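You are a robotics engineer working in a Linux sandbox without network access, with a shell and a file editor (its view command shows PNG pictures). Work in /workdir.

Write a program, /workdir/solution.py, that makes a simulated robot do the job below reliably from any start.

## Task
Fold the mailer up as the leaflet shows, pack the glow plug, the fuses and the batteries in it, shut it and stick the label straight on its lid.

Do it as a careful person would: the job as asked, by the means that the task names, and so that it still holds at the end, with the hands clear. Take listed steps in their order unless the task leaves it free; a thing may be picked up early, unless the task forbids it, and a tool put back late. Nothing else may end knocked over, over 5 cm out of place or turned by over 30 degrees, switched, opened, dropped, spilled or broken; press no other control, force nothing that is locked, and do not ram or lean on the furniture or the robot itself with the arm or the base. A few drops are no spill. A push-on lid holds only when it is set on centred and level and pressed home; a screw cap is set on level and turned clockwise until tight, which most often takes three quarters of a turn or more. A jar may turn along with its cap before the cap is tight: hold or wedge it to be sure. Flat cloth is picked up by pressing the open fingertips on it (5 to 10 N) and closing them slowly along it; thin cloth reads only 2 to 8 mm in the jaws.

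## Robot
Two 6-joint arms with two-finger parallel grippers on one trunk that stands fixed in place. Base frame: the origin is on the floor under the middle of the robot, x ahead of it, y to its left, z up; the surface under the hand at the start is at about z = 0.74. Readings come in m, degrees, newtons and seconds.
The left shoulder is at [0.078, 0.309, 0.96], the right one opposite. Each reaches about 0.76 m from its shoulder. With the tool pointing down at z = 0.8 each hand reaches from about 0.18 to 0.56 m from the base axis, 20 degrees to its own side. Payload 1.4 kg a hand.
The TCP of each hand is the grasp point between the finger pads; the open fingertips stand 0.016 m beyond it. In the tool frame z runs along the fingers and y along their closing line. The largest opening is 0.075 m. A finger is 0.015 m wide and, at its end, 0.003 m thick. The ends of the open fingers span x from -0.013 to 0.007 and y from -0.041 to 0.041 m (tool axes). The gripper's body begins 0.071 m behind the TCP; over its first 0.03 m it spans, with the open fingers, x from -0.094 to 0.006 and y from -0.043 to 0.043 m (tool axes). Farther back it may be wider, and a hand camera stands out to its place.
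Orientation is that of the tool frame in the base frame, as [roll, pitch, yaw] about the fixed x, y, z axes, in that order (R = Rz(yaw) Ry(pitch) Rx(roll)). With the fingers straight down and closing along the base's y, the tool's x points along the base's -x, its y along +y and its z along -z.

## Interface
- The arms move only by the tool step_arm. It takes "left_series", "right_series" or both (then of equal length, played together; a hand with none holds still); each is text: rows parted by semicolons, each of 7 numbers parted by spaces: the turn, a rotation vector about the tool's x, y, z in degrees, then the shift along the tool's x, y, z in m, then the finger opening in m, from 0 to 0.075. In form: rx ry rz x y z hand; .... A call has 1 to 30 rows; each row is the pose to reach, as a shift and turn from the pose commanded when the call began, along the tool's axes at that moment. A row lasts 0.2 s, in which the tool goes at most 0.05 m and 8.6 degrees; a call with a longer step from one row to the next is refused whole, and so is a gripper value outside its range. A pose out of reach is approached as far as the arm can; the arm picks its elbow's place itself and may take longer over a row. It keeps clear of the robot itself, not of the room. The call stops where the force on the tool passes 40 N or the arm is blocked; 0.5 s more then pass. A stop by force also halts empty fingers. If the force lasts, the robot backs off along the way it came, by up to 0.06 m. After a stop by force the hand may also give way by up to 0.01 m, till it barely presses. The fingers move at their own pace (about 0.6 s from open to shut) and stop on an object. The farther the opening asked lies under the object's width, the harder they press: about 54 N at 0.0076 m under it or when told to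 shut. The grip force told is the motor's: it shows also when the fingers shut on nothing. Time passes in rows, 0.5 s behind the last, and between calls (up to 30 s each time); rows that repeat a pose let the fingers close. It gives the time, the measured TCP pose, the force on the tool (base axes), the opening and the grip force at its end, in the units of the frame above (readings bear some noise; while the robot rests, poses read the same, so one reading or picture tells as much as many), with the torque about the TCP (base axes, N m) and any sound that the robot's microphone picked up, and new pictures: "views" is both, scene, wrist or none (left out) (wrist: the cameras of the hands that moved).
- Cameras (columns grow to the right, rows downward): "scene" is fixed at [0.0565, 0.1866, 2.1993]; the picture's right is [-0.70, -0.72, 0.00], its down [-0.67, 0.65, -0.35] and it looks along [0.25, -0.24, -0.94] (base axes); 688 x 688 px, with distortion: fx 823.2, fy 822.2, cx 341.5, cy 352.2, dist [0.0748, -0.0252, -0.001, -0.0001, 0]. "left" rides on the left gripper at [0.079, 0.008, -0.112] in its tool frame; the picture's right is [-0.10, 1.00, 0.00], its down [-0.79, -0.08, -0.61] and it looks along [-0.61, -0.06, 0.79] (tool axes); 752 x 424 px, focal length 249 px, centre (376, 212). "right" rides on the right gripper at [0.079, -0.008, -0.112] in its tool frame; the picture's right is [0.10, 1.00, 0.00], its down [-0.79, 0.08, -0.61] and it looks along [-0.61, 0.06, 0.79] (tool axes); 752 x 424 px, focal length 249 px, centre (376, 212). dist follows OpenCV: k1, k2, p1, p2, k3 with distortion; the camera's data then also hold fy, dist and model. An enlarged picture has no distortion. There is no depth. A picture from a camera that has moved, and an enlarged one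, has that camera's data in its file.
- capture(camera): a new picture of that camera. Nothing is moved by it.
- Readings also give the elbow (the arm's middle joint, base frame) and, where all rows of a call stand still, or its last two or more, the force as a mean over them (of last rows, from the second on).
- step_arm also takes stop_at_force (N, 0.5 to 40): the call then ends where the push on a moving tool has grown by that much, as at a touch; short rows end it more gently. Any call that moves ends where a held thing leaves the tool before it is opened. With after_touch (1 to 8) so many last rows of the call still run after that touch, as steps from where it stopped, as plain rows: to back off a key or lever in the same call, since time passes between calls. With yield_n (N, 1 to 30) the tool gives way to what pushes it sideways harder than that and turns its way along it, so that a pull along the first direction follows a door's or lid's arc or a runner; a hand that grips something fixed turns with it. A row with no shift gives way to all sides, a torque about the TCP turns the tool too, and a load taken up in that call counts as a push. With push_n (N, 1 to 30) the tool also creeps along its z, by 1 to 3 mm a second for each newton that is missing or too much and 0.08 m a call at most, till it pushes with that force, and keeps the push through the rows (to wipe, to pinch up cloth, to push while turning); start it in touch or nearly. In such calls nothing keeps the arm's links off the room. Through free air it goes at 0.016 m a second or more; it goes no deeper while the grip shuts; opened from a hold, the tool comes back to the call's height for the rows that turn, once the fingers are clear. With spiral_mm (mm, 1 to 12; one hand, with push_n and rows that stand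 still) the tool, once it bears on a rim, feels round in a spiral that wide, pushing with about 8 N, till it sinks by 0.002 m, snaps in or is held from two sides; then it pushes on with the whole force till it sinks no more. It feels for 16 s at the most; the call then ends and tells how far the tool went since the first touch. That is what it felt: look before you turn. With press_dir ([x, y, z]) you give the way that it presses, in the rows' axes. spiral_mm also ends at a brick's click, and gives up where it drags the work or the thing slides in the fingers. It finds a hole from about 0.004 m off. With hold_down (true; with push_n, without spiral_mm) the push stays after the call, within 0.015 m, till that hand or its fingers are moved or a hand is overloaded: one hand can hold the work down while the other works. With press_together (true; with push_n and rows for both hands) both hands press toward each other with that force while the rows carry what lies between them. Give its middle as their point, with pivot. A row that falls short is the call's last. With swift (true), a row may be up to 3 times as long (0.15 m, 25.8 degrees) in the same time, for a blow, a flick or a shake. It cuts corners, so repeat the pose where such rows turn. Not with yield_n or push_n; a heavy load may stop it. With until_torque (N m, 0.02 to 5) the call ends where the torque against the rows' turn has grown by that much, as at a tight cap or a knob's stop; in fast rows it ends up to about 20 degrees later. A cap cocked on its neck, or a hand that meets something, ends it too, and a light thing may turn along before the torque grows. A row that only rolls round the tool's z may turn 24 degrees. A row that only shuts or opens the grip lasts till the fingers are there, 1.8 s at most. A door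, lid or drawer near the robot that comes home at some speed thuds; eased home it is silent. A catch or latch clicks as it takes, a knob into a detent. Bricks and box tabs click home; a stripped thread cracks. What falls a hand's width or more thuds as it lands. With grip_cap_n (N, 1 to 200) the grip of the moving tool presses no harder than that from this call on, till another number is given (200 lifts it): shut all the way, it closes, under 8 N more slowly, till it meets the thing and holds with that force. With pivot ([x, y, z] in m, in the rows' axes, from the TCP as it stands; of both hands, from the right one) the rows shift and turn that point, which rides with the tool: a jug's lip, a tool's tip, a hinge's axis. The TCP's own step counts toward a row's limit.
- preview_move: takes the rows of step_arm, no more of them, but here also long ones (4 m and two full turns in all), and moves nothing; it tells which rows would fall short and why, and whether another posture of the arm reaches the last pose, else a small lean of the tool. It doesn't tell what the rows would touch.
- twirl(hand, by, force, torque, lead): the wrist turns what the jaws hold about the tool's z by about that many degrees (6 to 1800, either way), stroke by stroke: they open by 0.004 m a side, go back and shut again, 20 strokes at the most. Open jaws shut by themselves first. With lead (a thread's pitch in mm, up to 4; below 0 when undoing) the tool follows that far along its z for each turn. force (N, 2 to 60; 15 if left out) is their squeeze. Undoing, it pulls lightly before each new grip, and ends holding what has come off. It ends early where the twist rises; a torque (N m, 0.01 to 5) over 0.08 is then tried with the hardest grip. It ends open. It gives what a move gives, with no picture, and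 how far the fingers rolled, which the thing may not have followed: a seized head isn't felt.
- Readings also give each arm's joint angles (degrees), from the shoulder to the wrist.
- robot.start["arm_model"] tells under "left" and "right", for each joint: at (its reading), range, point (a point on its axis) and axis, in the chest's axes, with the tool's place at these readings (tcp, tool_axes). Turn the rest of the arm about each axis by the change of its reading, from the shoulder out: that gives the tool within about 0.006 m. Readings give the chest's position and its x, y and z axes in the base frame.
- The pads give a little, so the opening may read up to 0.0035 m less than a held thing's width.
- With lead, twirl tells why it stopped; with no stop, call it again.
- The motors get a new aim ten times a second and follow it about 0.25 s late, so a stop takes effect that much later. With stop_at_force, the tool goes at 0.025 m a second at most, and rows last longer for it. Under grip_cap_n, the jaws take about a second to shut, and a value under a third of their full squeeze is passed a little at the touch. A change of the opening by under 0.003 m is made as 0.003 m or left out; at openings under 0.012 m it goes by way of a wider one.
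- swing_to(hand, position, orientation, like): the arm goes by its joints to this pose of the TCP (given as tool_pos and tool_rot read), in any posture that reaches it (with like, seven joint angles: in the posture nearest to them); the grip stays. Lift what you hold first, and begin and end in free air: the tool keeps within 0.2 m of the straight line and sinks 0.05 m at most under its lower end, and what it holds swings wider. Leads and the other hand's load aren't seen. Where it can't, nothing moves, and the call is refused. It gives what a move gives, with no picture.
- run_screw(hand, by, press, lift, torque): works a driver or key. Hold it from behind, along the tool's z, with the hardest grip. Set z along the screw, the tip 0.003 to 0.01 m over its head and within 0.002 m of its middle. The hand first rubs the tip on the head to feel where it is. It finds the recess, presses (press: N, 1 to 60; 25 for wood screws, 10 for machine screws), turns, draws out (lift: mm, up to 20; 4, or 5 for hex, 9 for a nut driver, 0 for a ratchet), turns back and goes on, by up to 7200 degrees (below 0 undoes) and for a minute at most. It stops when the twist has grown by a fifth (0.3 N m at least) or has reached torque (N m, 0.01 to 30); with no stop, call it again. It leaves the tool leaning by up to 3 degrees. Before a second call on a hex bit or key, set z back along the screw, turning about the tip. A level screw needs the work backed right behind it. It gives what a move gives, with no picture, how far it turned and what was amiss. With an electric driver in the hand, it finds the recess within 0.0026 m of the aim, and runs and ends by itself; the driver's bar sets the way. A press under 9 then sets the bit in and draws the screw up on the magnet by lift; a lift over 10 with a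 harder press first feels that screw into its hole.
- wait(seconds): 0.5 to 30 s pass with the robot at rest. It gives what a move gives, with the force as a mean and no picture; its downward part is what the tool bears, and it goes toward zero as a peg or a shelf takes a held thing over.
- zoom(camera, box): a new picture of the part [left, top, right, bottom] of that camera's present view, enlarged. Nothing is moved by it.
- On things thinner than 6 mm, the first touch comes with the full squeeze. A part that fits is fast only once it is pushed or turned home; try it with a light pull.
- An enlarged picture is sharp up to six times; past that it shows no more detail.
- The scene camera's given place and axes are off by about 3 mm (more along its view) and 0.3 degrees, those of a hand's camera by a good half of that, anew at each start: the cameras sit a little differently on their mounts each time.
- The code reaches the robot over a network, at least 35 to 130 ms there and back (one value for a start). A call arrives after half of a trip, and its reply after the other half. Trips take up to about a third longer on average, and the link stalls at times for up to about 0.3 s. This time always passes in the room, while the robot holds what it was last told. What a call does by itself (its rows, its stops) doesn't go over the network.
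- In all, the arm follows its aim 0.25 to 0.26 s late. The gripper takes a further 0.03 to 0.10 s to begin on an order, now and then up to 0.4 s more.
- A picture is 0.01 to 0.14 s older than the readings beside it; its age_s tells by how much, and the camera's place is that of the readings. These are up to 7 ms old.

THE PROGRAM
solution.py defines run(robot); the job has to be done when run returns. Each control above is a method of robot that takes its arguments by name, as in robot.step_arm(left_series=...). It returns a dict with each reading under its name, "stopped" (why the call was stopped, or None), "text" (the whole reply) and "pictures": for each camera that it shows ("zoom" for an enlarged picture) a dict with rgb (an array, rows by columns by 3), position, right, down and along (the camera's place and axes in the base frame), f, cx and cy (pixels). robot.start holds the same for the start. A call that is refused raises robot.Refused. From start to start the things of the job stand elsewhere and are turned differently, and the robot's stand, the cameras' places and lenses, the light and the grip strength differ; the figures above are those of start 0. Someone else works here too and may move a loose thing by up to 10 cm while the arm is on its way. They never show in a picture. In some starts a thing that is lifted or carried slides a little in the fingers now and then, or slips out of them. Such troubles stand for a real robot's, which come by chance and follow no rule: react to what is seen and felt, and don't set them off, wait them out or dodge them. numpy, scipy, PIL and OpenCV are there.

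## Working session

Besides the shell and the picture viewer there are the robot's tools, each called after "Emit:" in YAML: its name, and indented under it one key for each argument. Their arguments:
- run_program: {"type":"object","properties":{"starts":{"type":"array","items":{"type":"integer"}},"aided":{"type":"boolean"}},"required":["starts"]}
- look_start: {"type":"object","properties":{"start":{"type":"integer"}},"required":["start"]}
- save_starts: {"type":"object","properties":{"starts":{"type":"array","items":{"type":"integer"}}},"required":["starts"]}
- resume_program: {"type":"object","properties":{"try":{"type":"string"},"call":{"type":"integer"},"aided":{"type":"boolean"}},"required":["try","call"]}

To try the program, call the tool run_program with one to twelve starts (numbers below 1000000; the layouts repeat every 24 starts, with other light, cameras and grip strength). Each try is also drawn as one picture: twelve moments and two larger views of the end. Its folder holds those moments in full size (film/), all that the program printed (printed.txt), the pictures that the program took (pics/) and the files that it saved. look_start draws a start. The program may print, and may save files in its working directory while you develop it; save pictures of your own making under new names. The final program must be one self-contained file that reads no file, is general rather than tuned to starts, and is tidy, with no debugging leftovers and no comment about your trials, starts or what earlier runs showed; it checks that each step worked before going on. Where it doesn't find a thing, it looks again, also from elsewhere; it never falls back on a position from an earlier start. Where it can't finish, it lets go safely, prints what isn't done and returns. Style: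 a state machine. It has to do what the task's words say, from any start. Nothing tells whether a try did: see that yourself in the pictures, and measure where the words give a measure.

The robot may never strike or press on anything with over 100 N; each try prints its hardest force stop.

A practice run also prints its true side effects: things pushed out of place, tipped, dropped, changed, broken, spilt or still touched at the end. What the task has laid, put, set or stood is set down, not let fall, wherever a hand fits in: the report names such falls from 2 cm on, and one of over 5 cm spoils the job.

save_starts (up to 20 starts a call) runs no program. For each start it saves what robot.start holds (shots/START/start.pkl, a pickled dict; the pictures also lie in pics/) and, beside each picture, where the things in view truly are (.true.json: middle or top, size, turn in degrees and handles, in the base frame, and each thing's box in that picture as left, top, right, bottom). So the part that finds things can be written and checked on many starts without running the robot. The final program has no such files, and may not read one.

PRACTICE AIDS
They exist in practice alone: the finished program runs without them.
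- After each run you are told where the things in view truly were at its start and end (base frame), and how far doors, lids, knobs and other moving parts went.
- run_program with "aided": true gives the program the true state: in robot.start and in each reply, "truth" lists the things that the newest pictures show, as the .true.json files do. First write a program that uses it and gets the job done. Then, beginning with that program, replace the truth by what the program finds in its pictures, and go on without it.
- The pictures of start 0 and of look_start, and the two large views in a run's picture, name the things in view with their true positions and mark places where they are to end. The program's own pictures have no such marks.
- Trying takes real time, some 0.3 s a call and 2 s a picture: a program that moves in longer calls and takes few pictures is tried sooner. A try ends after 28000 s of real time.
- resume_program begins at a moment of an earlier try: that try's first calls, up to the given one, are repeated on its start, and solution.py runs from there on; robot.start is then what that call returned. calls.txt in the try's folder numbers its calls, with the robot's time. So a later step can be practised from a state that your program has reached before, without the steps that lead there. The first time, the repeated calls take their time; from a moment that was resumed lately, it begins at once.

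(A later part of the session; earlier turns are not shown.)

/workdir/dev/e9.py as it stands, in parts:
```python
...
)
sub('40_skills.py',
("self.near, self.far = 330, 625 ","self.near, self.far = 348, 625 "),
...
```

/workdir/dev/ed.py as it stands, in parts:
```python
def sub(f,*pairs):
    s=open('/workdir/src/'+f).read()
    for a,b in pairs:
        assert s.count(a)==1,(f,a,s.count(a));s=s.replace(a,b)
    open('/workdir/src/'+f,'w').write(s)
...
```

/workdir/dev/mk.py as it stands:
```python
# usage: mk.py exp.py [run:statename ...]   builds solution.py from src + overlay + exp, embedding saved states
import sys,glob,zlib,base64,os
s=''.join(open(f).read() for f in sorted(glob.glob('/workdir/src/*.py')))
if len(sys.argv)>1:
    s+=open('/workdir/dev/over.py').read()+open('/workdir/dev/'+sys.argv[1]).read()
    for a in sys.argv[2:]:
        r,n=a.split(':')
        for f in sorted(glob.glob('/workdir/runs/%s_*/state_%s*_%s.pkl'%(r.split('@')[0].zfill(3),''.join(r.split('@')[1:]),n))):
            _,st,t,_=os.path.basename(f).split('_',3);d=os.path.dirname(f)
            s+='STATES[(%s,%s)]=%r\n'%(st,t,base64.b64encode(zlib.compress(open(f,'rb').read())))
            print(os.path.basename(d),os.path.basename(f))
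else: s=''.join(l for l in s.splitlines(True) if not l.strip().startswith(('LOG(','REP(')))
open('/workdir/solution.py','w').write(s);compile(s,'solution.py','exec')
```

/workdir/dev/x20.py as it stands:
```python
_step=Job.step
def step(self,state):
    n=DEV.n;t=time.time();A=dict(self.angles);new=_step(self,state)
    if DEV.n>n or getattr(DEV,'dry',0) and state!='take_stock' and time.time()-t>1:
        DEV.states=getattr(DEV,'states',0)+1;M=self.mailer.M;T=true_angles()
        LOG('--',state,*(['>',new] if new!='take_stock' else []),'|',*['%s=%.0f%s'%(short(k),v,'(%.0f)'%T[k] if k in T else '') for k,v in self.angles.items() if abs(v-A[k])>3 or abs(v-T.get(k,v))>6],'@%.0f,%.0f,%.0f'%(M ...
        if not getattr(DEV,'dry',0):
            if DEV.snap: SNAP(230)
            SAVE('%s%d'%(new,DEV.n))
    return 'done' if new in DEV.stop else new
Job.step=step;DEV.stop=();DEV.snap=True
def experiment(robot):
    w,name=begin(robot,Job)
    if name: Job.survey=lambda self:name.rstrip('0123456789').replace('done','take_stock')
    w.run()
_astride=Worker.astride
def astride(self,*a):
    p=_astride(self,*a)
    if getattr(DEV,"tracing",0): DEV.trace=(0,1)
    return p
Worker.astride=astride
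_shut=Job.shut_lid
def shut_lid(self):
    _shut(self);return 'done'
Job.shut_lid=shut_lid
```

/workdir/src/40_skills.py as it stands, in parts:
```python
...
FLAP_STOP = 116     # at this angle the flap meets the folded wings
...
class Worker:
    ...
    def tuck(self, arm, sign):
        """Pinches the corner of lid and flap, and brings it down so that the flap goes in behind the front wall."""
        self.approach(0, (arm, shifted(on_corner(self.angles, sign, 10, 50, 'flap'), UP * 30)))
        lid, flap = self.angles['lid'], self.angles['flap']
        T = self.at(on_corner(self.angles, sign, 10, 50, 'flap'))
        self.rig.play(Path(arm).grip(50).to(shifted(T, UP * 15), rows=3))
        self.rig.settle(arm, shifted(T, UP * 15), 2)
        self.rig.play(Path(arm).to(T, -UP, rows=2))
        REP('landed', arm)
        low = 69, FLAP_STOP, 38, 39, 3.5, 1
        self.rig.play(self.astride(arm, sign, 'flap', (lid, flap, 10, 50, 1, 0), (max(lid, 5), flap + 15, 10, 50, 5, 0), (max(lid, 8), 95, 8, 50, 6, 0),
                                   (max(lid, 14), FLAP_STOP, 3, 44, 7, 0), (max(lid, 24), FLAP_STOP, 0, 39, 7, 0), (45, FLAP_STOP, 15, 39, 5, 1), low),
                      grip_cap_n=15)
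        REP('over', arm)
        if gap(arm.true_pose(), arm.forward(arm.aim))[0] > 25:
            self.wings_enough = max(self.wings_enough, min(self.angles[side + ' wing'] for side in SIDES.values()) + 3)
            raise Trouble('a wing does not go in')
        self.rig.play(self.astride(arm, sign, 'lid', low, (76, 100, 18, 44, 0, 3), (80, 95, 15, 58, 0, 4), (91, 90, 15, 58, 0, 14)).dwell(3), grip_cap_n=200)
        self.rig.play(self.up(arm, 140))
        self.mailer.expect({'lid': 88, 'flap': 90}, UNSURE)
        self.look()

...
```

```bash
cd /workdir; cat dev/over.py; cat src/10_arm.py | sed -n 30,303p
```

```text
# ======== DEV OVERLAY
import os, io, time, pickle, base64, zlib, traceback
np.set_printoptions(precision=1, suppress=True, linewidth=200)
DEV = type('D', (), {})()
DEV.log = None; DEV.n = 0; DEV.t = 0; DEV.truth = {}; DEV.live = {}; DEV.k = 0; DEV.worker = None; DEV.trace = 0; DEV.pics = True; DEV.more = 0; DEV.keys = set(); DEV.keyed = 0
def LOG(*a):
    if DEV.log is None: DEV.log = open('log.txt', 'w')
    __import__('builtins').print('%5.1f' % DEV.t, *[('%.1f' % x if isinstance(x, (float, np.floating)) else x) for x in a], file=DEV.log, flush=True)
def start_number():
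    import re
    return int(re.findall(r'start(\d+)', os.getcwd())[-1])
def variant(): return start_number() // 24
def short(n): return ''.join(w[0].upper() if w in ('left', 'right') else w[:2] for w in n.split()).replace('frea', 'F').replace('baea', 'B')
TN = {'front': 'front wall', 'back': 'back wall', 'lid': 'lid', 'flap': 'tuck flap'}
for _s in ('left ', 'right '):
    TN.update({_s + 'front ear': _s + 'front ear', _s + 'back ear': _s + 'back ear', _s + 'outer': _s + 'outer wall', _s + 'top': _s + 'wall top', _s + 'inner': _s + 'inner wall', _s + 'wing': _s + 'lid wing'})
def true_angles(): return {n: DEV.live['mailer ' + TN[n]]['now'] for n in PANELS[1:] if 'mailer ' + TN[n] in DEV.live}
def fmt(a, lim=1.9): return ' '.join('%s=%.0f' % (short(n), v) for n, v in a.items() if abs(v) > lim)
def true_place():
    m = DEV.live.get('mailer')
    return '' if m is None else '@%.0f,%.0f,%.0f t%.0f' % (m['centre'][0] * 1000, m['centre'][1] * 1000, m['yaw'], m['tilt'])
class Proxy:
    def __init__(s, r): s.r = r; s.start = r.start; s.Refused = r.Refused; s.note(r.start)
    def note(s, x):
        DEV.t = x.get('t', DEV.t)
        if x.get('truth') is not None:
            DEV.live = {t['name']: t for t in x['truth']}; DEV.truth.update(DEV.live)
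    def __getattr__(s, n):
        def f(**k):
            t0 = DEV.t; x = getattr(s.r, n)(**k); DEV.n += 1; s.note(x)
            if x.get('stopped'): LOG('STOPPED', x['stopped'])
            new = set(x) - DEV.keys; DEV.keys |= new
            DEV.keyed = 1
            for line in x.get('text', '').split('\n') if n in ('step_arm', 'swing_to') else ():
                if line.strip() and not line.startswith(('t:', 'left_', 'right_', 'chest', 'stopped')) and 'joints allow' not in line and 'stops so far' not in line  and (getattr(DEV, 'alltext', 0) or not re.match(r'(played|ran|all) ', line)): LOG('TEXT', line.replace('out of reach, approached as far as the arm can', 'OOR')[:200], *(['rows', max(len(str(v).split(';')) for v in k.values()), 'in', DEV.t - t0] if 'reach' in line else []))
            if new and DEV.n > 1 and getattr(DEV, 'alltext', 0): LOG('KEYS', {k: x[k] for k in new if k not in ('text', 'pictures', 'truth') and not k.startswith(('left_', 'right_'))})
            return x
        return f
def hull(opening):
    P = [finger_points(opening)[::7]]; w = 46 + opening * .32
    P.append([(x, y, z) for x in np.linspace(-95, 5, 9) for y in np.linspace(-w, w, 8) for z in (-87, -106)])
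    P.append([(-45 + 30 * cos(a), 30 * sin(a), z) for a in range(0, 360, 30) for z in range(-110, -240, -15)])
    P.append([(x, y, z) for x in range(0, 101, 14) for y in (-22, 0, 22) for z in (-124, -150)])
    return np.vstack(P)
def card_gap(X, angles):
    best = (999, '')
    for n, F in panel_frames(angles).items():
        Y = apply(inv(F), X); d = np.hypot(np.maximum(outside(OUTLINE[n], Y), 0), Y[:, 2]).min() - HALF
        best = min(best, (d, n))
    return best
def REP(tag, *arms):
    w = DEV.worker; o = []
    for a in arms:
        o += [a.name[0], w.where(a)[:3, 3], 'aim', (inv(w.mailer.M) @ a.forward(a.aim))[:3, 3], 'F', w.mailer.M[:3, :3].T @ a.felt] + (['w', a.width] if a.width > 1 else [])
    LOG(tag, *o, '|', fmt(true_angles()), true_place())
def TRUE(arm):
    w = DEV.worker; k = w.mailer; p = w.rig.picture(arm.name); A = {**k.angles, **true_angles()}
    C = inv(k.M) @ k.camera(p); mount = inv(arm.forward(arm.angles)) @ p.pose @ pose(k.x[k.MOUNTS[arm.name]])
    g = EdgeFit([View(p, C)], np.diag([8, 8, 8, 3, 3, 3]) ** 2, A, {}, np.zeros(6), [30, 20, 12, 8, 5, 3, 3])
    LOG('      true', (g.views[0].nudged(g.x) @ inv(mount))[:3, 3], g.x[3:6], g.matched, g.missed, fmt(true_angles()))
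def TC(*names):
    m = DEV.live.get('mailer') or DEV.truth['mailer']; M = flat_pose(m['centre'][0] * 1000, m['centre'][1] * 1000, m['yaw'])
    for n in names:
        t = DEV.live.get(n); c = None if t is None else np.array(t['centre']) * 1000 - UP * 740
        LOG('  truly', n, *([] if t is None else [c, 'in mailer', apply(inv(M), c), wrap(t['yaw'] - m['yaw']), 'tilt', t['tilt']]))
def SNAP(r=170, p=None):
    w = DEV.worker
    if not DEV.pics: return
    pic = DEV.scene; p = w.mailer.M[:3, 3] + UP * 40 if p is None else p
    u = pic.pixels(p, pic.pose); r = r * pic.focal[0] / np.linalg.norm(p - pic.pose[:3, 3])
    w.rig.robot.zoom(camera='scene', box=[int(max(0, u[0] - r)), int(max(0, u[1] - r)), int(min(688, u[0] + r)), int(min(688, u[1] + r))])
_observe = Tracker.observe
def observe(self, *pictures):
    if not getattr(DEV, 'dry', 0):
        os.makedirs('obs', exist_ok=True); b = io.BytesIO()
        Pk(b).dump((self, [({k: getattr(p, k) for k in ('camera', 'focal', 'centre', 'distortion', 'pose')}, cv2.imencode('.png', p.rgb)[1]) for p in pictures], DEV.live))
        open('obs/%03d.pkl' % (DEV.k + 1), 'wb').write(b.getvalue())
    before = self.x[24:27].copy(); A = dict(self.angles); t0 = time.time(); ok = _observe(self, *pictures); f = self.last_fit; DEV.k += 1
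    for p in pictures:
        if p.camera == 'scene': DEV.scene = Picture.__new__(Picture); DEV.scene.__dict__ = {k: getattr(p, k) for k in ('pose', 'focal', 'centre', 'distortion')}
    T = true_angles(); d = self.x[24:27] - before
    LOG('  see%d' % DEV.k, ''.join(p.camera[0] for p in pictures), 'ok' if ok else 'FAIL', '%d/%d' % (f.matched, f.missed), 'd%.0f,%.0f,%.0f' % tuple(d), *([f.x[:f.n], time.time() - t0] if DEV.more else []),
        *['%s=%.0f(%s)' % (short(n), f.angles[n], '%.0f' % T[n] if n in T else '') for n in A if abs(f.angles[n] - A[n]) > 2 or abs(f.angles[n] - T.get(n, f.angles[n])) > 3])
    os.makedirs('fit', exist_ok=True); cv2.imwrite('fit/%03d.jpg' % DEV.k, drawfit(pictures, f))
    return ok
def drawfit(pictures, f):
    I = [p.rgb[..., ::-1].copy() for p in pictures]
    for u, g, s, h, n in zip(*f.marks): cv2.circle(I[n], tuple(np.round(u).astype(int).tolist()), 1, ((0, 255, 0) if s else (255, 200, 0)) if g else ((128, 128, 128) if h else (0, 0, 255) if s else (255, 0, 255)), -1)
    return np.hstack([cv2.resize(i, (i.shape[1] * I[0].shape[0] // i.shape[0], I[0].shape[0])) for i in I])
Tracker.observe = observe
_play = Rig.play
def play(self, *paths, **options):
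    from scipy.spatial import cKDTree
    w = DEV.worker; n = max(len(p.rows) for p in paths); worst = [(999, 0), (999, 0, ''), (999, 0)]
    for p in paths: p.dwell(n - len(p.rows))
    for i in range(n):
        H = {a.name: apply(a.forward(a.aim), hull(a.opening)) for a in self.arms.values()}
        for p in paths:
            H[p.arm.name] = X = p.arm.body(p.arm.forward(p.rows[i][0]), hull(p.rows[i][2]))
            body = X[np.r_[hull(p.rows[i][2])[:, 2] < -45, [True] * len(WRIST_POINTS)]]; d, name = card_gap(apply(inv(w.mailer.M), body), w.mailer.angles)
            worst[1] = min(worst[1], (d, i, p.arm.name[0] + ':' + name), (body[:, 2].min(), i, 'table'))
            worst[2] = min(worst[2], (shelf_distance(X), i))
        H = {a.name: a.body(a.command, hull(a.opening)) for a in self.arms.values()}
        for p in paths:
            q, f = p.rows[i][:2]; H[p.arm.name] = p.arm.body(p.arm.forward(q - p.arm.offset + (SERVO_GIVE + GEAR_GIVE) * p.arm.torques(q, f)), hull(p.rows[i][2]))
        worst[0] = min(worst[0], (cKDTree(H['left']).query(H['right'])[0].min(), i))
    if worst[0][0] < 24: LOG('   !hands %.0f row %d/%d' % (*worst[0], n))
    if worst[1][0] < 1 and __import__('sys')._getframe(1).f_code.co_name not in ('haul', 'squeeze', 'draw_down'): LOG('   !card %.0f row %d %s' % worst[1], n)
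    if worst[2][0] < 10: LOG('   !shelf %.0f row %d' % worst[2])
    if not DEV.trace: return _play(self, *paths, **options)
    first, step = DEV.trace; DEV.trace = 0; first = first % n
    cuts = sorted({0, n, *range(first, n, step)})
    for a, b in zip(cuts, cuts[1:]):
        part = []
        for p in paths:
            q = Path(p.arm); q.rows = p.rows[a:b]; part.append(q)
        _play(self, *part, **options); REP('    r%d' % b, *[p.arm for p in paths])
        if getattr(DEV, 'cam', 0): TRUE(self.arms[DEV.cam])
Rig.play = play
class Pk(pickle.Pickler):
    def persistent_id(s, o):
        if isinstance(o, type) and globals().get(o.__name__) is o and o.__name__ != 'Rotation': return ('c', o.__name__)
        if isinstance(o, Proxy): return ('robot',)
        if type(o).__name__ == 'EdgeFit': return ('none',)
class Un(pickle.Unpickler):
    def persistent_load(s, p): return globals()[p[1]] if p[0] == 'c' else DEV.robot if p[0] == 'robot' else None
def SAVE(name):
    b = io.BytesIO(); Pk(b).dump((name, DEV.worker, DEV.n, DEV.k, DEV.scene.__dict__, DEV.truth))
    open('state_%d_%d_%s.pkl' % (start_number(), round(DEV.t * 10), name), 'wb').write(b.getvalue())
STATES = {}
def begin(robot, make):
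    """returns (worker, name of the saved state or None)"""
    DEV.robot = Proxy(robot)
    if DEV.t > 0.5:
        key = min((k for k in STATES if k[0] == start_number()), key=lambda k: abs(k[1] - DEV.t * 10))
        name, DEV.worker, DEV.n, DEV.k, sc, tr = Un(io.BytesIO(zlib.decompress(base64.b64decode(STATES[key])))).load()
        DEV.scene = Picture.__new__(Picture); DEV.scene.__dict__ = sc; DEV.truth = {**tr, **DEV.truth}; LOG('resumed', key, name)
        for k, v in dict(front_enough=70, wings_enough=86).items(): DEV.worker.__dict__.setdefault(k, v)
        DEV.worker.rig.__dict__.setdefault('clicks', 0); DEV.worker.rig.resting = True; w = DEV.worker
        if not hasattr(w, 'things'): w.cartons, w.label = goods(), Label(); w.things = w.cartons + [w.label]
        for a in w.rig.arms.values(): a.__dict__.setdefault('shape', HAND_POINTS)
        return DEV.worker, name
    DEV.worker = make(DEV.robot)
    return DEV.worker, None
def print(*a): LOG('PRINT', *a)
def run(robot):
    try: experiment(robot)
    except Exception: LOG('TRACE', [(f.name, f.lineno) for f in traceback.extract_tb(__import__('sys').exc_info()[2])], traceback.format_exc().strip().split('\n')[-1])
SHUT_FINGERS = finger_points()
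BODY_POINTS = np.array([(x, y, z) for x in np.linspace(-95, 5, 8) for y in np.linspace(-46, 46, 7) for z in (-87, -106)])
HAND_POINTS = np.vstack([
    SHUT_FINGERS[::7], BODY_POINTS,
    [(30 * cos(a) - 45, 30 * sin(a), -z) for a in range(0, 360, 45) for z in range(120, 241, 20)],         # motor
    [(x, y, z) for x in range(0, 101, 20) for y in (-22, 0, 22) for z in (-124, -150)]])                   # camera
UPPER_POINTS = HAND_POINTS[HAND_POINTS[:, 2] < -30]
WRIST = np.array([-45, 0, -185])
WRIST_POINTS = np.array([(x, 32 * cos(a), 32 * sin(a)) for a in range(0, 360, 30) for x in (40, 56, 72, 88)])


def standing(R, x, y, z=0.0, opening=0.0):
    """The pose in which the lowest point of the fingers is at height z."""
    return pose([x, y, z - (finger_points(opening)[:20] @ R[2]).min()], R)


class Arm:
    """Kinematics of one arm, what it was last told, and where it truly is."""

    def __init__(self, name, start):
        model = start['arm_model'][name]
        chest = np.array(start['chest position']) * 1000 - UP * TABLE_Z
        self.name = name
        self.side = 1 if name == 'left' else -1
        self.zero = np.array(model['at'])[JOINTS]
        self.low, self.high = np.array(model['range'])[JOINTS].T
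        self.low[2] = max(self.low[2], 22)      # the robot never quite stretches its elbow
        self.points = np.array(model['point'])[JOINTS] * 1000 + chest
        self.axes = np.array([unit(a) for a in np.array(model['axis'])[JOINTS]])
        self.end = pose(np.array(model['tcp']) * 1000 + chest, rigid(model['tool_axes'])) @ TIP
        self.offset = np.zeros(6)       # true joint angles less their readings
        self.trim = np.zeros(6)         # added to the command to take out what is left of the friction
        self.sense = np.zeros(6)        # the way each joint last moved
        self.force = NO_FORCE
        self.shape = HAND_POINTS        # with those of what it carries
        self.read(start)
        self.opening = min(self.width, OPEN)
        self.resign()

    def read(self, reply):
        R = Rotation.from_euler('xyz', reply[self.name + '_tool_rot'], degrees=True).as_matrix()
        self.reading = pose(np.array(reply[self.name + '_tool_pos']) * 1000 - UP * TABLE_Z, R) @ TIP
        self.angles = self.solve(self.reading, np.array(reply[self.name + '_joint angles'])[JOINTS])[0]
        self.width = reply[self.name + '_gripper_width'] * 1000
        self.felt = np.array(reply[self.name + '_contact_force'])

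    def resign(self):
        """After a stop of either arm, the robot holds the pose that it reads."""
        self.command, self.force, self.trim = self.reading, NO_FORCE, np.zeros(6)
        self.slack = 0.0        # by how much the command is in doubt, after a stop or rows that fell short
        self.aim = self.angles + self.offset

    def forward(self, q, jacobian=False):
        T, points, axes = np.eye(4), [], []
        for point, axis, angle in zip(self.points, self.axes, q - self.zero):
            points.append(apply(T, point))
            axes.append(T[:3, :3] @ axis)
            R = turn(axis * angle)
            T = T @ pose(point - R @ point, R)
        T = T @ self.end
        if not jacobian:
            return T
        return T, np.vstack([np.radians(np.cross(axes, T[:3, 3] - points).T), np.transpose(axes)])

    def solve(self, T, q, lever=3.0):
        """Joint angles for a pose, from a guess, and by how much they miss it. A degree counts as lever millimetres."""
        def step_with(J):
            return J.T @ np.linalg.solve(J @ J.T + 0.03 * np.eye(6), error)

        weight = np.repeat([1, lever], 3)
        for _ in range(40):
            F, J = self.forward(q, True)
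            error = np.r_[T[:3, 3] - F[:3, 3], turn_of(T[:3, :3] @ F[:3, :3].T)] * weight
            if np.abs(error).max() < 0.02:
                break
            step = step_with(J * weight[:, None])
            stuck = np.where(step < 0, q <= self.low, q >= self.high)
            if stuck.any():
                step = step_with(J * np.outer(weight, ~stuck))
            last, q = q, np.clip(q + step * min(1, 25 / (np.abs(step).max() + 1e-9)), self.low, self.high)
            if np.abs(q - last).max() < 0.01:
                break
        return q, np.linalg.norm(error)

    def posture(self, T):
        """Joint angles for a pose anywhere, or None if it is out of reach."""
        swing = bearing(T[:3, 3] - self.points[0])
        roll = wrap(swing + 180 - bearing(T[:3, 0]))
        q, miss = self.solve(T, np.array([-self.side * swing, 45, 75, 50, 90, -self.side * np.clip(roll, -110, 110)]))
        return q if miss < 1 and (q > self.low + 2).all() and (q < self.high - 2).all() else None

    def body(self, T, shape=None):
        """Points on the hand in a pose, and on the motor that stands out from its wrist, away from the shoulder."""
        wrist = apply(T, WRIST)
        across = heading(bearing(wrist - self.points[0]) + 90)
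        out = unit(np.cross(T[:3, 2], across))
        motor = wrist + WRIST_POINTS @ [out, across, np.cross(out, across)]
        return np.vstack([apply(T, self.shape if shape is None else shape), motor])

    def torques(self, q, force):
        return np.degrees(self.forward(q, True)[1][:3].T @ force) / 1000

    def true_pose(self, offset=None):
        offset = self.offset if offset is None else offset
        return self.forward(self.angles + offset - GEAR_GIVE * self.torques(self.angles, self.force))

    def order(self, q, force):
        """The pose to command so that the joints come to q while the fingertips push with this force."""
        self.sense = np.clip(self.sense + (q - self.aim) / 0.05, -1, 1)
        self.trim = self.trim * np.exp(-np.abs(q - self.aim).max() / 20)
        self.aim, self.force = q, force
        lead = FRICTION * self.sense + SAG + self.trim + (SERVO_GIVE + GEAR_GIVE) * self.torques(q, force)
        return self.forward(np.clip(q - self.offset + lead, self.low, self.high))


class Path:
    """Rows of one hand: joint angles, the force to push with and the opening."""

    def __init__(self, arm):
        self.arm, self.rows = arm, []
        self.q, self.force, self.opening = arm.aim, arm.force, arm.opening

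    @property
    def pose(self):
        return self.arm.forward(self.q)

    def add(self, q, force):
        self.q, self.force = q, force
        self.rows.append((q, force, self.opening))

    def to(self, T, force=NO_FORCE, step=30, rows=1, within=12):
        """In a straight line. At the end of its reach the hand leans rather than fall short."""
        A, before = self.pose, self.force
        distance, angle = gap(A, T)
        n = int(max(rows, np.ceil(distance / step), np.ceil(angle / 7)))
        for t in np.arange(1, n + 1) / n:
            q, miss = self.arm.solve(blend(A, T, t), self.q, 0.8)
            if miss > within:
                raise Trouble('the %s hand cannot reach its place' % self.arm.name)
            self.add(q, before + (force - before) * t)
        return self

    def by(self, v, **options):
        return self.to(shifted(self.pose, v), **options)

    def swing(self, T):
        """By the joints, through free air."""
        start, goal = self.q, self.arm.posture(T)
        if goal is None:
            raise Trouble('the %s hand cannot reach its place' % self.arm.name)
        distance, angle = gap(self.pose, T)
        n = int(max(1, np.ceil(distance / 38), np.ceil(angle / 7), np.ceil(np.abs(goal - start).max() / 9)))
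        for t in np.arange(1, n + 1) / n:
            self.add(start + (goal - start) * t, NO_FORCE)
        return self

    def grip(self, opening):
        self.opening = min(opening, OPEN)
        return self

    def dwell(self, rows=1):
        for _ in range(rows):
            self.add(self.q, self.force)
        return self


class Rig:
    """The robot: plays paths and takes pictures."""

    def __init__(self, robot):
        self.robot = robot
        self.arms = {name: Arm(name, robot.start) for name in HANDS}
        self.clicks = 0
        self.resting = True

    def take(self, reply):
        for arm in self.arms.values():
            if arm.name + '_tool_pos' in reply:
                arm.read(reply)
        self.clicks += str(reply.get('heard')).count('click')
        return reply

    def play(self, *paths, loaded=False, **options):
        """Plays the paths together. Raises Trouble if the robot stops on the way or, when loaded, loses its load."""
        n, self.resting = max(len(p.rows) for p in paths), False
        arms = [p.dwell(n - len(p.rows)).arm for p in paths]
        rows = [[(p.arm.order(*p.rows[i][:2]), p.rows[i][2]) for p in paths] for i in range(n)]
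        while rows:
            rows = self.short_steps(arms, rows)
            series = {arm.name + '_series': '; '.join(self.row_text(arm, *row[k]) for row in rows[:30])
                      for k, arm in enumerate(arms)}
            reply = self.take(self.robot.step_arm(**series, **options))
            ends = [self.reached(arm, reply) for arm in arms]
            stopped, played = reply['stopped'], min(len(rows), *[row for row, _ in ends])
            for arm, (T, opening), (_, short) in zip(arms, rows[played - 1], ends):
                arm.command = blend(T, arm.reading, short / max(short, gap(T, arm.reading)[0], 1))
                arm.opening, arm.slack = opening, arm.slack + short
            if stopped and 'left the tool' in stopped and not loaded:
                played = min(int(re.search(r'\d+', stopped).group()), len(rows) - 1)
                for arm in arms:
                    arm.command, arm.slack = arm.reading, arm.slack + 1
            elif stopped:
                for arm in self.arms.values():
                    arm.resign()
                    arm.slack = 1.0
                raise Trouble(stopped)
            rows = rows[played:]
            if rows and played < 30 and max(arm.slack for arm in arms) > 25:
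                raise Trouble('a hand cannot follow its way')

    @staticmethod
    def reached(arm, reply):
        """The row at which a call has ended if an arm fell short there, and by how much it did."""
        for key, note in reply.items():
            if 'out of reach' in key and not any(name in key for name in HANDS if name != arm.name):
                short = re.search(r'short by ([\d.]+) m', note)
                return int(re.search(r'\d+', note).group()), 1 + 1000 * float(short.group(1)) if short else 10
        return 30, 0

    @staticmethod
    def short_steps(arms, rows):
        """The same rows, with more between those that lie too far apart."""
        steps, last = [], [arm.command for arm in arms]
        for row in rows:
            parts = max(int(max(d / 44, a / 8)) + 1 for d, a in map(gap, last, [T for T, _ in row]))
            for t in np.arange(1, parts + 1) / parts:
                steps.append([(blend(A, B, t), opening) for A, (B, opening) in zip(last, row)])
            last = [T for T, _ in row]
        return steps

    @staticmethod
    def row_text(arm, T, opening):
        D = TIP @ inv(arm.command) @ T @ inv(TIP)
        return ' '.join('%.5f' % v for v in np.r_[turn_of(D[:3, :3]), D[:3, 3] / 1000, opening / 1000])

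    def swing_to(self, arm, q):
        """Moves an arm to joint angles by the robot's own means, after which its command is known."""
        tool = arm.forward(q) @ inv(TIP)
        self.take(self.robot.swing_to(
            hand=arm.name, position=((tool[:3, 3] + UP * TABLE_Z) / 1000).tolist(),
            orientation=Rotation.from_matrix(tool[:3, :3]).as_euler('xyz', degrees=True).tolist(), like=np.insert(q, 2, 0).tolist()))
        self.resting = False
        self.rest()
        arm.resign()
        arm.command = tool @ TIP

    def settle(self, arm, T, within=1.5, tries=3):
        """Brings a free hand that is near a pose onto it."""
        for _ in range(tries):
            self.rest()
            if gap(arm.true_pose(), T)[0] <= within:
                break
            goal = arm.solve(T, arm.aim)[0]
            lag = arm.aim - (arm.angles + arm.offset)
            arm.trim = np.clip(arm.trim + 0.8 * lag, -1.5, 1.5)
            path = Path(arm)
            path.add(goal, NO_FORCE)
            self.play(path)

    def wait(self, seconds):
        self.take(self.robot.wait(seconds=seconds))

    def rest(self):
        """Waits until the arms have come to rest."""
        for _ in range(4):
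            if not self.resting:
                before = np.array([arm.angles for arm in self.arms.values()])
                self.wait(0.5)
                self.resting = abs(before - [arm.angles for arm in self.arms.values()]).max() < 1.2

    def picture(self, camera):
        self.rest()
        return Picture(self.take(self.robot.capture(camera=camera))['pictures'][camera], camera, self.arms.get(camera))
```

```bash
cd /workdir; python3 - <<'E'
import sys; sys.path.insert(0,'dev')
from ed import *
sub('40_skills.py',("low = 69, FLAP_STOP, 38, 39, 3.5, 1","low = 76, FLAP_STOP, 42, 39, 3.5, 3"),("low, (76, 100, 18, 44, 0, 3), (80, 95, 15, 58, 0, 4)","low, (77, 105, 18, 42, 0, 3), (80, 95, 15, 58, 0, 4)"))
E
grep -n "low" src/40_skills.py | head; echo "DEV.tracing=1" >> dev/x20.py; python3 dev/mk.py x20.py 94@94:take_stock993 94@95:take_stock834 94@98:take_stock982 94@100:take_stock859 94@96:take_stock926; cat dev/v.sh
```

```text
248:    def follow(self, arm, bend, start, goal):
260:            self.rig.play(self.follow(arm, bend, start, mark))
330:        self.rig.play(self.follow(arm, roll, roll.start, 90))
332:        self.rig.play(self.follow(arm, roll, 90, 155))
334:            self.rig.play(self.follow(arm, roll, 220, move.goal).dwell())
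361:        self.rig.play(self.follow(arm, roll, 155, 220).dwell(2))
422:        """Takes the flap between the fingers and turns it over as far as the wrist allows."""
463:        low = 76, FLAP_STOP, 42, 39, 3.5, 3
465:                                   (max(lid, 14), FLAP_STOP, 3, 44, 7, 0), (max(lid, 24), FLAP_STOP, 0, 39, 7, 0), (45, FLAP_STOP, 15, 39, 5, 1), low),
471:        self.rig.play(self.astride(arm, sign, 'lid', low, (77, 105, 18, 42, 0, 3), (80, 95, 15, 58, 0, 4), (91, 90, 15, 58, 0, 14)).dwell(3), grip_cap_n=200)
094_start94 state_94_13430_take_stock993.pkl
094_start95 state_95_11990_take_stock834.pkl
094_start98 state_98_13758_take_stock982.pkl
094_start100 state_100_12640_take_stock859.pkl
094_start96 state_96_13308_take_stock926.pkl
#!/bin/bash
# v.sh RUN START from to [grep-v pattern]
f=/workdir/runs/$(printf %03d $((10#$1)))_start$2/log.txt
awk -v a=$3 -v b=$4 '$1>=a && $1<=b' $f | grep -v "spot \|PRINT Not\| site \|${5:-xxxx}" | sed -E 's/array\(//g; s/\]\)/]/g; s/ +/ /g; s/\[ /[/g; s/ \]/]/g; s/([0-9])\.[0-9]?([] ,])/\1\2/g' | cut -c1-${W:-200}
```

Emit:
resume_program:
  try: "094_start95"
  call: 834
  aided: true

```text
start 95: the program ran to its end; ended at 1249 s after 48 calls; force stops 0; side effects: none; picture: runs/101_start95/film.png
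truly, at the start (base frame, m): mailer middle [0.461, -0.016, 0.741], turned -80.0 degrees; glow plug middle [0.603, 0.339, 0.749], turned 98.0 degrees; mailer inside top [0.465, -0.015, 0.743], turned -80.0 degrees; fuses middle [0.688, 0.2, 0.748], turned -101.0 degrees; batteries middle [0.609, 0.213, 0.748], turned -153.0 degrees; label middle [0.613, -0.315, 0.815], turned -99.0 degrees; mailer left inner wall middle [0.43, 0.168, 0.741], turned to 0.0 degrees (shut 90.0, open 0.0); mailer right front ear middle [0.397, -0.143, 0.741], turned to -0.0 degrees (shut 90.0, open 0.0); mailer left wall top middle [0.435, 0.137, 0.741], turned to 0.0 degrees (shut 90.0, open 0.0); mailer left front ear middle [0.359, 0.083, 0.741], turned to -0.0 degrees (shut 90.0, open 0.0); mailer front wall middle [0.377, -0.03, 0.741], turned to 0.0 degrees (shut 90.0, open 0.0); mailer left outer wall middle [0.441, 0.105, 0.741], turned to -0.0 degrees (shut 90.0, open 0.0); mailer right outer wall middle [0.481, -0.137, 0.741], turned to -0.0 degrees (shut 90.0, open 0.0); mailer right wall top middle [0.487, -0.169, 0.741], turned to 0.0 degrees (shut 90.0, open 0.0); mailer right inner wall middle [0.492, -0.2, 0.741], turned to 0.0 degrees (shut 90.0, open 0.0); mailer left back ear middle [0.525, 0.111, 0.741], turned to 0.0 degrees (shut 90.0, open 0.0)
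truly, at the end (base frame, m): mailer middle [0.426, -0.004, 0.741], turned -88.0 degrees; label middle [0.613, -0.315, 0.815], turned -99.0 degrees; mailer left wall top middle [0.423, 0.087, 0.8], turned to 82.0 degrees (shut 90.0, open 0.0); mailer left lid wing middle [0.424, 0.076, 0.776], turned to 96.4 degrees (shut 90.0, open 0.0); mailer left front ear middle [0.391, 0.086, 0.769], turned to 89.5 degrees (shut 90.0, open 0.0); mailer left outer wall middle [0.423, 0.09, 0.771], turned to 89.6 degrees (shut 90.0, open 0.0); mailer left inner wall middle [0.423, 0.083, 0.772], turned to 97.2 degrees (shut 90.0, open 0.0); mailer lid middle [0.426, -0.004, 0.797], turned to 91.5 degrees (shut 90.0, open 0.0); mailer front wall middle [0.369, -0.005, 0.77], turned to 89.3 degrees (shut 90.0, open 0.0); mailer tuck flap middle [0.372, -0.005, 0.769], turned to 88.0 degrees (shut 90.0, open 0.0); mailer right wall top middle [0.428, -0.094, 0.8], turned to 79.9 degrees (shut 90.0, open 0.0); mailer right lid wing middle [0.429, -0.082, 0.776], turned to 99.9 degrees (shut 90.0, open 0.0); mailer right front ear middle [0.397, -0.095, 0.769], turned to 89.5 degrees (shut 90.0, open 0.0); mailer back wall middle [0.482, -0.002, 0.771], turned to 90.9 degrees (shut 90.0, open 0.0); mailer right inner wall middle [0.428, -0.09, 0.772], turned to 99.3 degrees (shut 90.0, open 0.0); mailer right outer wall middle [0.429, -0.097, 0.771], turned to 89.6 degrees (shut 90.0, open 0.0)
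truly, parts that move: mailer left inner wall turns from 90 (shut) to 0 (open) degrees: 0 at the start, 0 to 97.2 on the way, 97.2 at the end; mailer right front ear turns from 90 (shut) to 0 (open) degrees: -0 at the start, -0 to 89.5 on the way, 89.5 at the end; mailer left wall top turns from 90 (shut) to 0 (open) degrees: 0 at the start, 0 to 82 on the way, 82 at the end; mailer left front ear turns from 90 (shut) to 0 (open) degrees: -0 at the start, -0 to 89.5 on the way, 89.5 at the end; mailer front wall turns from 90 (shut) to 0 (open) degrees: 0 at the start, 0 to 89.5 on the way, 89.3 at the end; mailer left outer wall turns from 90 (shut) to 0 (open) degrees: -0 at the start, -0 to 89.6 on the way, 89.6 at the end; mailer right outer wall turns from 90 (shut) to 0 (open) degrees: -0 at the start, -0 to 89.6 on the way, 89.6 at the end; mailer right wall top turns from 90 (shut) to 0 (open) degrees: 0 at the start, 0 to 79.9 on the way, 79.9 at the end
```

```bash
cd /workdir; W=170 dev/v.sh 101 95 0 9999 | sed -E 's/(fr|ba|LF|RF|LB|RB|Lou|Rou|Lto|Rto|Lin|Rin)=[-0-9]+ //g'
```

```text
1201 resumed (95, 11990) take_stock834
1206 see73 lr ok 411/66 d0,0,0 Lto=88(82) Lin=92(97)
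1215 landed r [16 54 192] aim [15 55 195] F [-2 4 2] w 50 | fl=61 Rwi=100 Lwi=96 @426,4,-86 t0
1215 !card -1 row 7 r:flap 17
1217 r1 r [15 43 184] aim [15 47 189] F [-3 4 2] w 50 | li=5 fl=69 Rwi=100 Lwi=96 @426,4,-86 t0
1217 r2 r [15 31 173] aim [15 39 183] F [-2 4 3] w 50 | li=9 fl=82 Rwi=100 Lwi=96 @426,4,-86 t0
1218 r3 r [15 30 167] aim [15 35 175] F [-1 1 4] w 50 | li=9 fl=88 Rwi=100 Lwi=96 @426,4,-86 t0
1219 r4 r [17 28 160] aim [15 33 167] F [1 -0 4] w 50 | li=11 fl=96 Rwi=100 Lwi=96 @426,4,-86 t0
1220 r5 r [18 26 152] aim [15 28 157] F [3 -6 3] w 47 | li=13 fl=108 Rwi=100 Lwi=96 @426,4,-86 t0
1222 r6 r [18 25 145] aim [15 25 148] F [2 -5 4] w 44 | li=14 fl=116 Rwi=100 Lwi=96 @426,4,-86 t0
1223 r7 r [16 10 134] aim [15 9 137] F [-1 2 6] w 39 | li=19 fl=116 Rwi=100 Lwi=96 @426,4,-86 t0
1224 r8 r [16 5 131] aim [15 2 131] F [-2 1 5] w 39 | li=23 fl=116 Rwi=100 Lwi=96 @426,4,-86 t0
1225 r9 r [16 0 127] aim [15 -3 126] F [-2 1 5] w 39 | li=27 fl=116 Rwi=100 Lwi=96 @426,4,-86 t0
1225 r10 r [16 -4 123] aim [15 -9 119] F [-0 1 5] w 39 | li=31 fl=116 Rwi=100 Lwi=96 @426,4,-86 t0
1226 r11 r [16 -9 118] aim [15 -14 113] F [-1 0 5] w 39 | li=36 fl=116 Rwi=100 Lwi=96 @427,4,-86 t0
1227 r12 r [16 -12 111] aim [15 -18 106] F [-0 -0 5] w 39 | li=41 fl=116 Rwi=100 Lwi=96 @429,4,-86 t0
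1228 r13 r [16 -15 105] aim [15 -22 99] F [-2 1 4] w 39 | li=46 fl=116 Rwi=100 Lwi=96 @430,4,-86 t0
1229 r14 r [16 -20 95] aim [15 -25 91] F [-2 0 2] w 39 | li=54 fl=114 Rwi=100 Lwi=96 @432,4,-86 t0
1229 r15 r [15 -23 87] aim [15 -28 83] F [-2 1 1] w 39 | li=60 fl=112 Rwi=100 Lwi=96 @434,4,-87 t0
1230 r16 r [16 -27 76] aim [15 -29 75] F [-0 -1 4] w 39 | li=67 fl=110 Rwi=100 Lwi=96 @434,4,-87 t0
1231 r17 r [16 -29 71] aim [15 -30 68] F [1 -1 6] w 38 | li=71 fl=108 Rwi=100 Lwi=96 @435,4,-87 t0
1231 over r [16 -29 71] aim [15 -30 68] F [1 -1 6] w 38 | li=71 fl=108 Rwi=100 Lwi=96 @435,4,-87 t0
1232 r1 r [16 -25 73] aim [15 -35 69] F [0 -0 -0] w 39 | li=71 fl=104 Rwi=100 Lwi=96 @438,5,-87 t0
1233 r2 r [17 -29 75] aim [15 -40 70] F [-0 1 -1] w 39 | li=71 fl=102 Rwi=100 Lwi=96 @436,4,-87 t0
1234 r3 r [17 -32 74] aim [15 -41 71] F [2 -2 1] w 42 | li=71 fl=102 Rwi=100 Lwi=96 @435,4,-87 t0
1234 r4 r [17 -33 74] aim [15 -42 72] F [2 -2 3] w 42 | li=72 fl=102 Rwi=100 Lwi=96 @435,4,-87 t0
1235 r5 r [17 -33 76] aim [15 -43 73] F [2 -2 2] w 42 | li=72 fl=102 Rwi=100 Lwi=96 @435,4,-87 t0
1236 r6 r [16 -34 77] aim [15 -44 74] F [2 -1 3] w 42 | li=72 fl=102 Rwi=100 Lwi=96 @435,4,-87 t0
1237 r7 r [16 -42 71] aim [15 -48 72] F [1 -0 2] w 50 | li=76 fl=100 Rwi=100 Lwi=96 @432,2,-88 t0
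1239 r8 r [17 -46 68] aim [15 -52 69] F [2 -1 1] w 58 | li=77 fl=100 Rwi=100 Lwi=96 @432,2,-88 t0
1240 r9 r [21 -56 49] aim [15 -54 53] F [0 -2 18] w 58 | li=92 fl=88 Rwi=100 Lwi=96 @426,-4,-88 t0
1240 r10 r [21 -56 48] aim [15 -54 53] F [0 -2 18] w 58 | li=92 fl=88 Rwi=100 Lwi=96 @426,-4,-88 t0
1241 r11 r [22 -56 48] aim [15 -54 53] F [0 -1 17] w 58 | li=92 fl=88 Rwi=100 Lwi=96 @426,-4,-88 t0
1242 r12 r [22 -56 48] aim [15 -54 53] F [0 -2 17] w 58 | li=92 fl=88 Rwi=100 Lwi=96 @426,-4,-88 t0
1246 see74 lr ok 367/39 d1,-3,-1 fl=87(88) Rto=88(80) Lto=88(82) Lin=92(97)
1246 -- shut_lid > done | li=89(92) fl=87(88) Rto=88(80) @427,-4,-90 @426,-4,-88 t0 c882
```

```bash
cd /workdir; sed -i '/^DEV.tracing=1/d' dev/x20.py; python3 dev/mk.py x20.py 94@94:take_stock993 94@95:take_stock834 94@98:take_stock982 94@100:take_stock859 94@96:take_stock926
```

```text
094_start94 state_94_13430_take_stock993.pkl
094_start95 state_95_11990_take_stock834.pkl
094_start98 state_98_13758_take_stock982.pkl
094_start100 state_100_12640_take_stock859.pkl
094_start96 state_96_13308_take_stock926.pkl
```

Emit:
resume_program:
  try: "094_start94"
  call: 993
  aided: true

```text
start 94: the program ran to its end; ended at 1375 s after 20 calls; force stops 0; side effects: none; picture: runs/102_start94/film.png
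truly, at the start (base frame, m): mailer middle [0.377, -0.014, 0.741], turned -98.0 degrees; glow plug middle [0.358, 0.307, 0.749], turned 74.0 degrees; mailer inside top [0.381, -0.014, 0.743], turned -98.0 degrees; fuses middle [0.653, 0.159, 0.748], turned 16.0 degrees; batteries middle [0.53, 0.198, 0.748], turned 45.0 degrees; label middle [0.433, -0.455, 0.815], turned -56.0 degrees; mailer right front ear middle [0.277, -0.115, 0.741], turned to -0.0 degrees (shut 90.0, open 0.0); mailer front wall middle [0.292, -0.001, 0.741], turned to 0.0 degrees (shut 90.0, open 0.0); mailer right outer wall middle [0.359, -0.135, 0.741], turned to -0.0 degrees (shut 90.0, open 0.0); mailer right wall top middle [0.354, -0.167, 0.741], turned to 0.0 degrees (shut 90.0, open 0.0); mailer right inner wall middle [0.349, -0.198, 0.741], turned to 0.0 degrees (shut 90.0, open 0.0); mailer right back ear middle [0.443, -0.14, 0.741], turned to 0.0 degrees (shut 90.0, open 0.0); mailer left front ear middle [0.31, 0.112, 0.741], turned to -0.0 degrees (shut 90.0, open 0.0); mailer back wall middle [0.462, -0.026, 0.741], turned to -0.0 degrees (shut 90.0, open 0.0); mailer left outer wall middle [0.395, 0.107, 0.741], turned to -0.0 degrees (shut 90.0, open 0.0); mailer left wall top middle [0.399, 0.139, 0.741], turned to 0.0 degrees (shut 90.0, open 0.0)
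truly, at the end (base frame, m): mailer middle [0.433, 0.004, 0.741], turned -88.0 degrees; label middle [0.433, -0.455, 0.815], turned -56.0 degrees; mailer left wall top middle [0.429, 0.094, 0.8], turned to 81.1 degrees (shut 90.0, open 0.0); mailer left lid wing middle [0.43, 0.083, 0.776], turned to 98.1 degrees (shut 90.0, open 0.0); mailer left front ear middle [0.397, 0.093, 0.77], turned to 89.5 degrees (shut 90.0, open 0.0); mailer left inner wall middle [0.429, 0.09, 0.772], turned to 98.1 degrees (shut 90.0, open 0.0); mailer left outer wall middle [0.429, 0.097, 0.771], turned to 89.6 degrees (shut 90.0, open 0.0); mailer lid middle [0.433, 0.004, 0.797], turned to 91.5 degrees (shut 90.0, open 0.0); mailer front wall middle [0.376, 0.002, 0.77], turned to 89.2 degrees (shut 90.0, open 0.0); mailer tuck flap middle [0.379, 0.002, 0.769], turned to 88.0 degrees (shut 90.0, open 0.0); mailer right wall top middle [0.436, -0.086, 0.8], turned to 82.1 degrees (shut 90.0, open 0.0); mailer right lid wing middle [0.436, -0.073, 0.776], turned to 102.3 degrees (shut 90.0, open 0.0); mailer back wall middle [0.489, 0.006, 0.771], turned to 90.9 degrees (shut 90.0, open 0.0); mailer right inner wall middle [0.436, -0.082, 0.772], turned to 97.1 degrees (shut 90.0, open 0.0); mailer right outer wall middle [0.436, -0.09, 0.771], turned to 89.6 degrees (shut 90.0, open 0.0); leaflet middle [0.761, -0.181, 0.873], turned -111.0 degrees
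truly, parts that move: mailer right front ear turns from 90 (shut) to 0 (open) degrees: -0 at the start, -0 to -0 on the way, -0 at the end; mailer front wall turns from 90 (shut) to 0 (open) degrees: 0 at the start, 0 to 89.9 on the way, 89.2 at the end; mailer right outer wall turns from 90 (shut) to 0 (open) degrees: -0 at the start, -0 to 89.6 on the way, 89.6 at the end; mailer right wall top turns from 90 (shut) to 0 (open) degrees: 0 at the start, 0 to 82.1 on the way, 82.1 at the end; mailer right inner wall turns from 90 (shut) to 0 (open) degrees: 0 at the start, 0 to 97.1 on the way, 97.1 at the end; mailer right back ear turns from 90 (shut) to 0 (open) degrees: 0 at the start, 0 to 0 on the way, 0 at the end; mailer left front ear turns from 90 (shut) to 0 (open) degrees: -0 at the start, -0 to 89.5 on the way, 89.5 at the end; mailer back wall turns from 90 (shut) to 0 (open) degrees: -0 at the start, -0 to 90.9 on the way, 90.9 at the end
```

Emit:
resume_program:
  try: "094_start98"
  call: 982
  aided: true

```text
start 98: the program ran to its end; ended at 1407 s after 20 calls; force stops 0; side effects: none; picture: runs/103_start98/film.png
truly, at the start (base frame, m): mailer middle [0.394, -0.058, 0.741], turned 161.0 degrees; glow plug middle [0.403, 0.253, 0.749], turned 15.0 degrees; mailer inside top [0.393, -0.062, 0.743], turned 161.0 degrees; fuses middle [0.613, 0.18, 0.748], turned -26.0 degrees; batteries middle [0.492, 0.097, 0.748], turned 112.0 degrees; label middle [0.308, -0.466, 0.815], turned -89.0 degrees; mailer lid middle [0.338, -0.218, 0.741], turned to -0.0 degrees (shut 90.0, open 0.0); mailer left lid wing middle [0.435, -0.253, 0.741], turned to 0.0 degrees (shut 90.0, open 0.0); mailer back wall middle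 [0.366, -0.139, 0.741], turned to -0.0 degrees (shut 90.0, open 0.0); mailer tuck flap middle [0.311, -0.294, 0.741], turned to -0.0 degrees (shut 90.0, open 0.0); mailer left back ear middle [0.474, -0.176, 0.741], turned to 0.0 degrees (shut 90.0, open 0.0); mailer right lid wing middle [0.24, -0.185, 0.741], turned to 0.0 degrees (shut 90.0, open 0.0); mailer right back ear middle [0.258, -0.1, 0.741], turned to 0.0 degrees (shut 90.0, open 0.0); mailer left outer wall middle [0.51, -0.099, 0.741], turned to -0.0 degrees (shut 90.0, open 0.0); mailer left wall top middle [0.54, -0.11, 0.741], turned to 0.0 degrees (shut 90.0, open 0.0); label feeder middle [0.349, -0.465, 0.777], turned -89.0 degrees
truly, at the end (base frame, m): mailer middle [0.433, -0.001, 0.741], turned -91.0 degrees; label middle [0.308, -0.466, 0.815], turned -89.0 degrees; mailer left wall top middle [0.435, 0.089, 0.8], turned to 79.9 degrees (shut 90.0, open 0.0); mailer left lid wing middle [0.435, 0.078, 0.776], turned to 98.6 degrees (shut 90.0, open 0.0); mailer left inner wall middle [0.435, 0.085, 0.772], turned to 99.2 degrees (shut 90.0, open 0.0); mailer left front ear middle [0.403, 0.09, 0.769], turned to 89.5 degrees (shut 90.0, open 0.0); mailer left outer wall middle [0.435, 0.092, 0.771], turned to 89.6 degrees (shut 90.0, open 0.0); mailer lid middle [0.433, -0.001, 0.797], turned to 91.5 degrees (shut 90.0, open 0.0); mailer front wall middle [0.376, 0.0, 0.77], turned to 89.3 degrees (shut 90.0, open 0.0); mailer tuck flap middle [0.379, 0.0, 0.769], turned to 88.0 degrees (shut 90.0, open 0.0); mailer right wall top middle [0.431, -0.091, 0.8], turned to 80.5 degrees (shut 90.0, open 0.0); mailer back wall middle [0.489, -0.002, 0.771], turned to 90.9 degrees (shut 90.0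, open 0.0); mailer right inner wall middle [0.431, -0.087, 0.772], turned to 98.7 degrees (shut 90.0, open 0.0); leaflet middle [0.74, -0.178, 0.873], turned -84.0 degrees
truly, parts that move: mailer lid turns from 90 (shut) to 0 (open) degrees: -0 at the start, -10.3 to 91.5 on the way, 91.5 at the end; mailer left lid wing turns from 90 (shut) to 0 (open) degrees: 0 at the start, 0 to 170.4 on the way, 98.6 at the end; mailer back wall turns from 90 (shut) to 0 (open) degrees: -0 at the start, -0 to 131.6 on the way, 90.9 at the end; mailer tuck flap turns from 90 (shut) to 0 (open) degrees: -0 at the start, -0 to 107.2 on the way, 88 at the end; mailer left back ear turns from 90 (shut) to 0 (open) degrees: 0 at the start, 0 to 145.8 on the way, 89.5 at the end; mailer right lid wing turns from 90 (shut) to 0 (open) degrees: 0 at the start, 0 to 172 on the way, 101.3 at the end; mailer right back ear turns from 90 (shut) to 0 (open) degrees: 0 at the start, 0 to 140 on the way, 89.5 at the end; mailer left outer wall turns from 90 (shut) to 0 (open) degrees: -0 at the start, -0 to 90.5 on the way, 89.6 at the end
```

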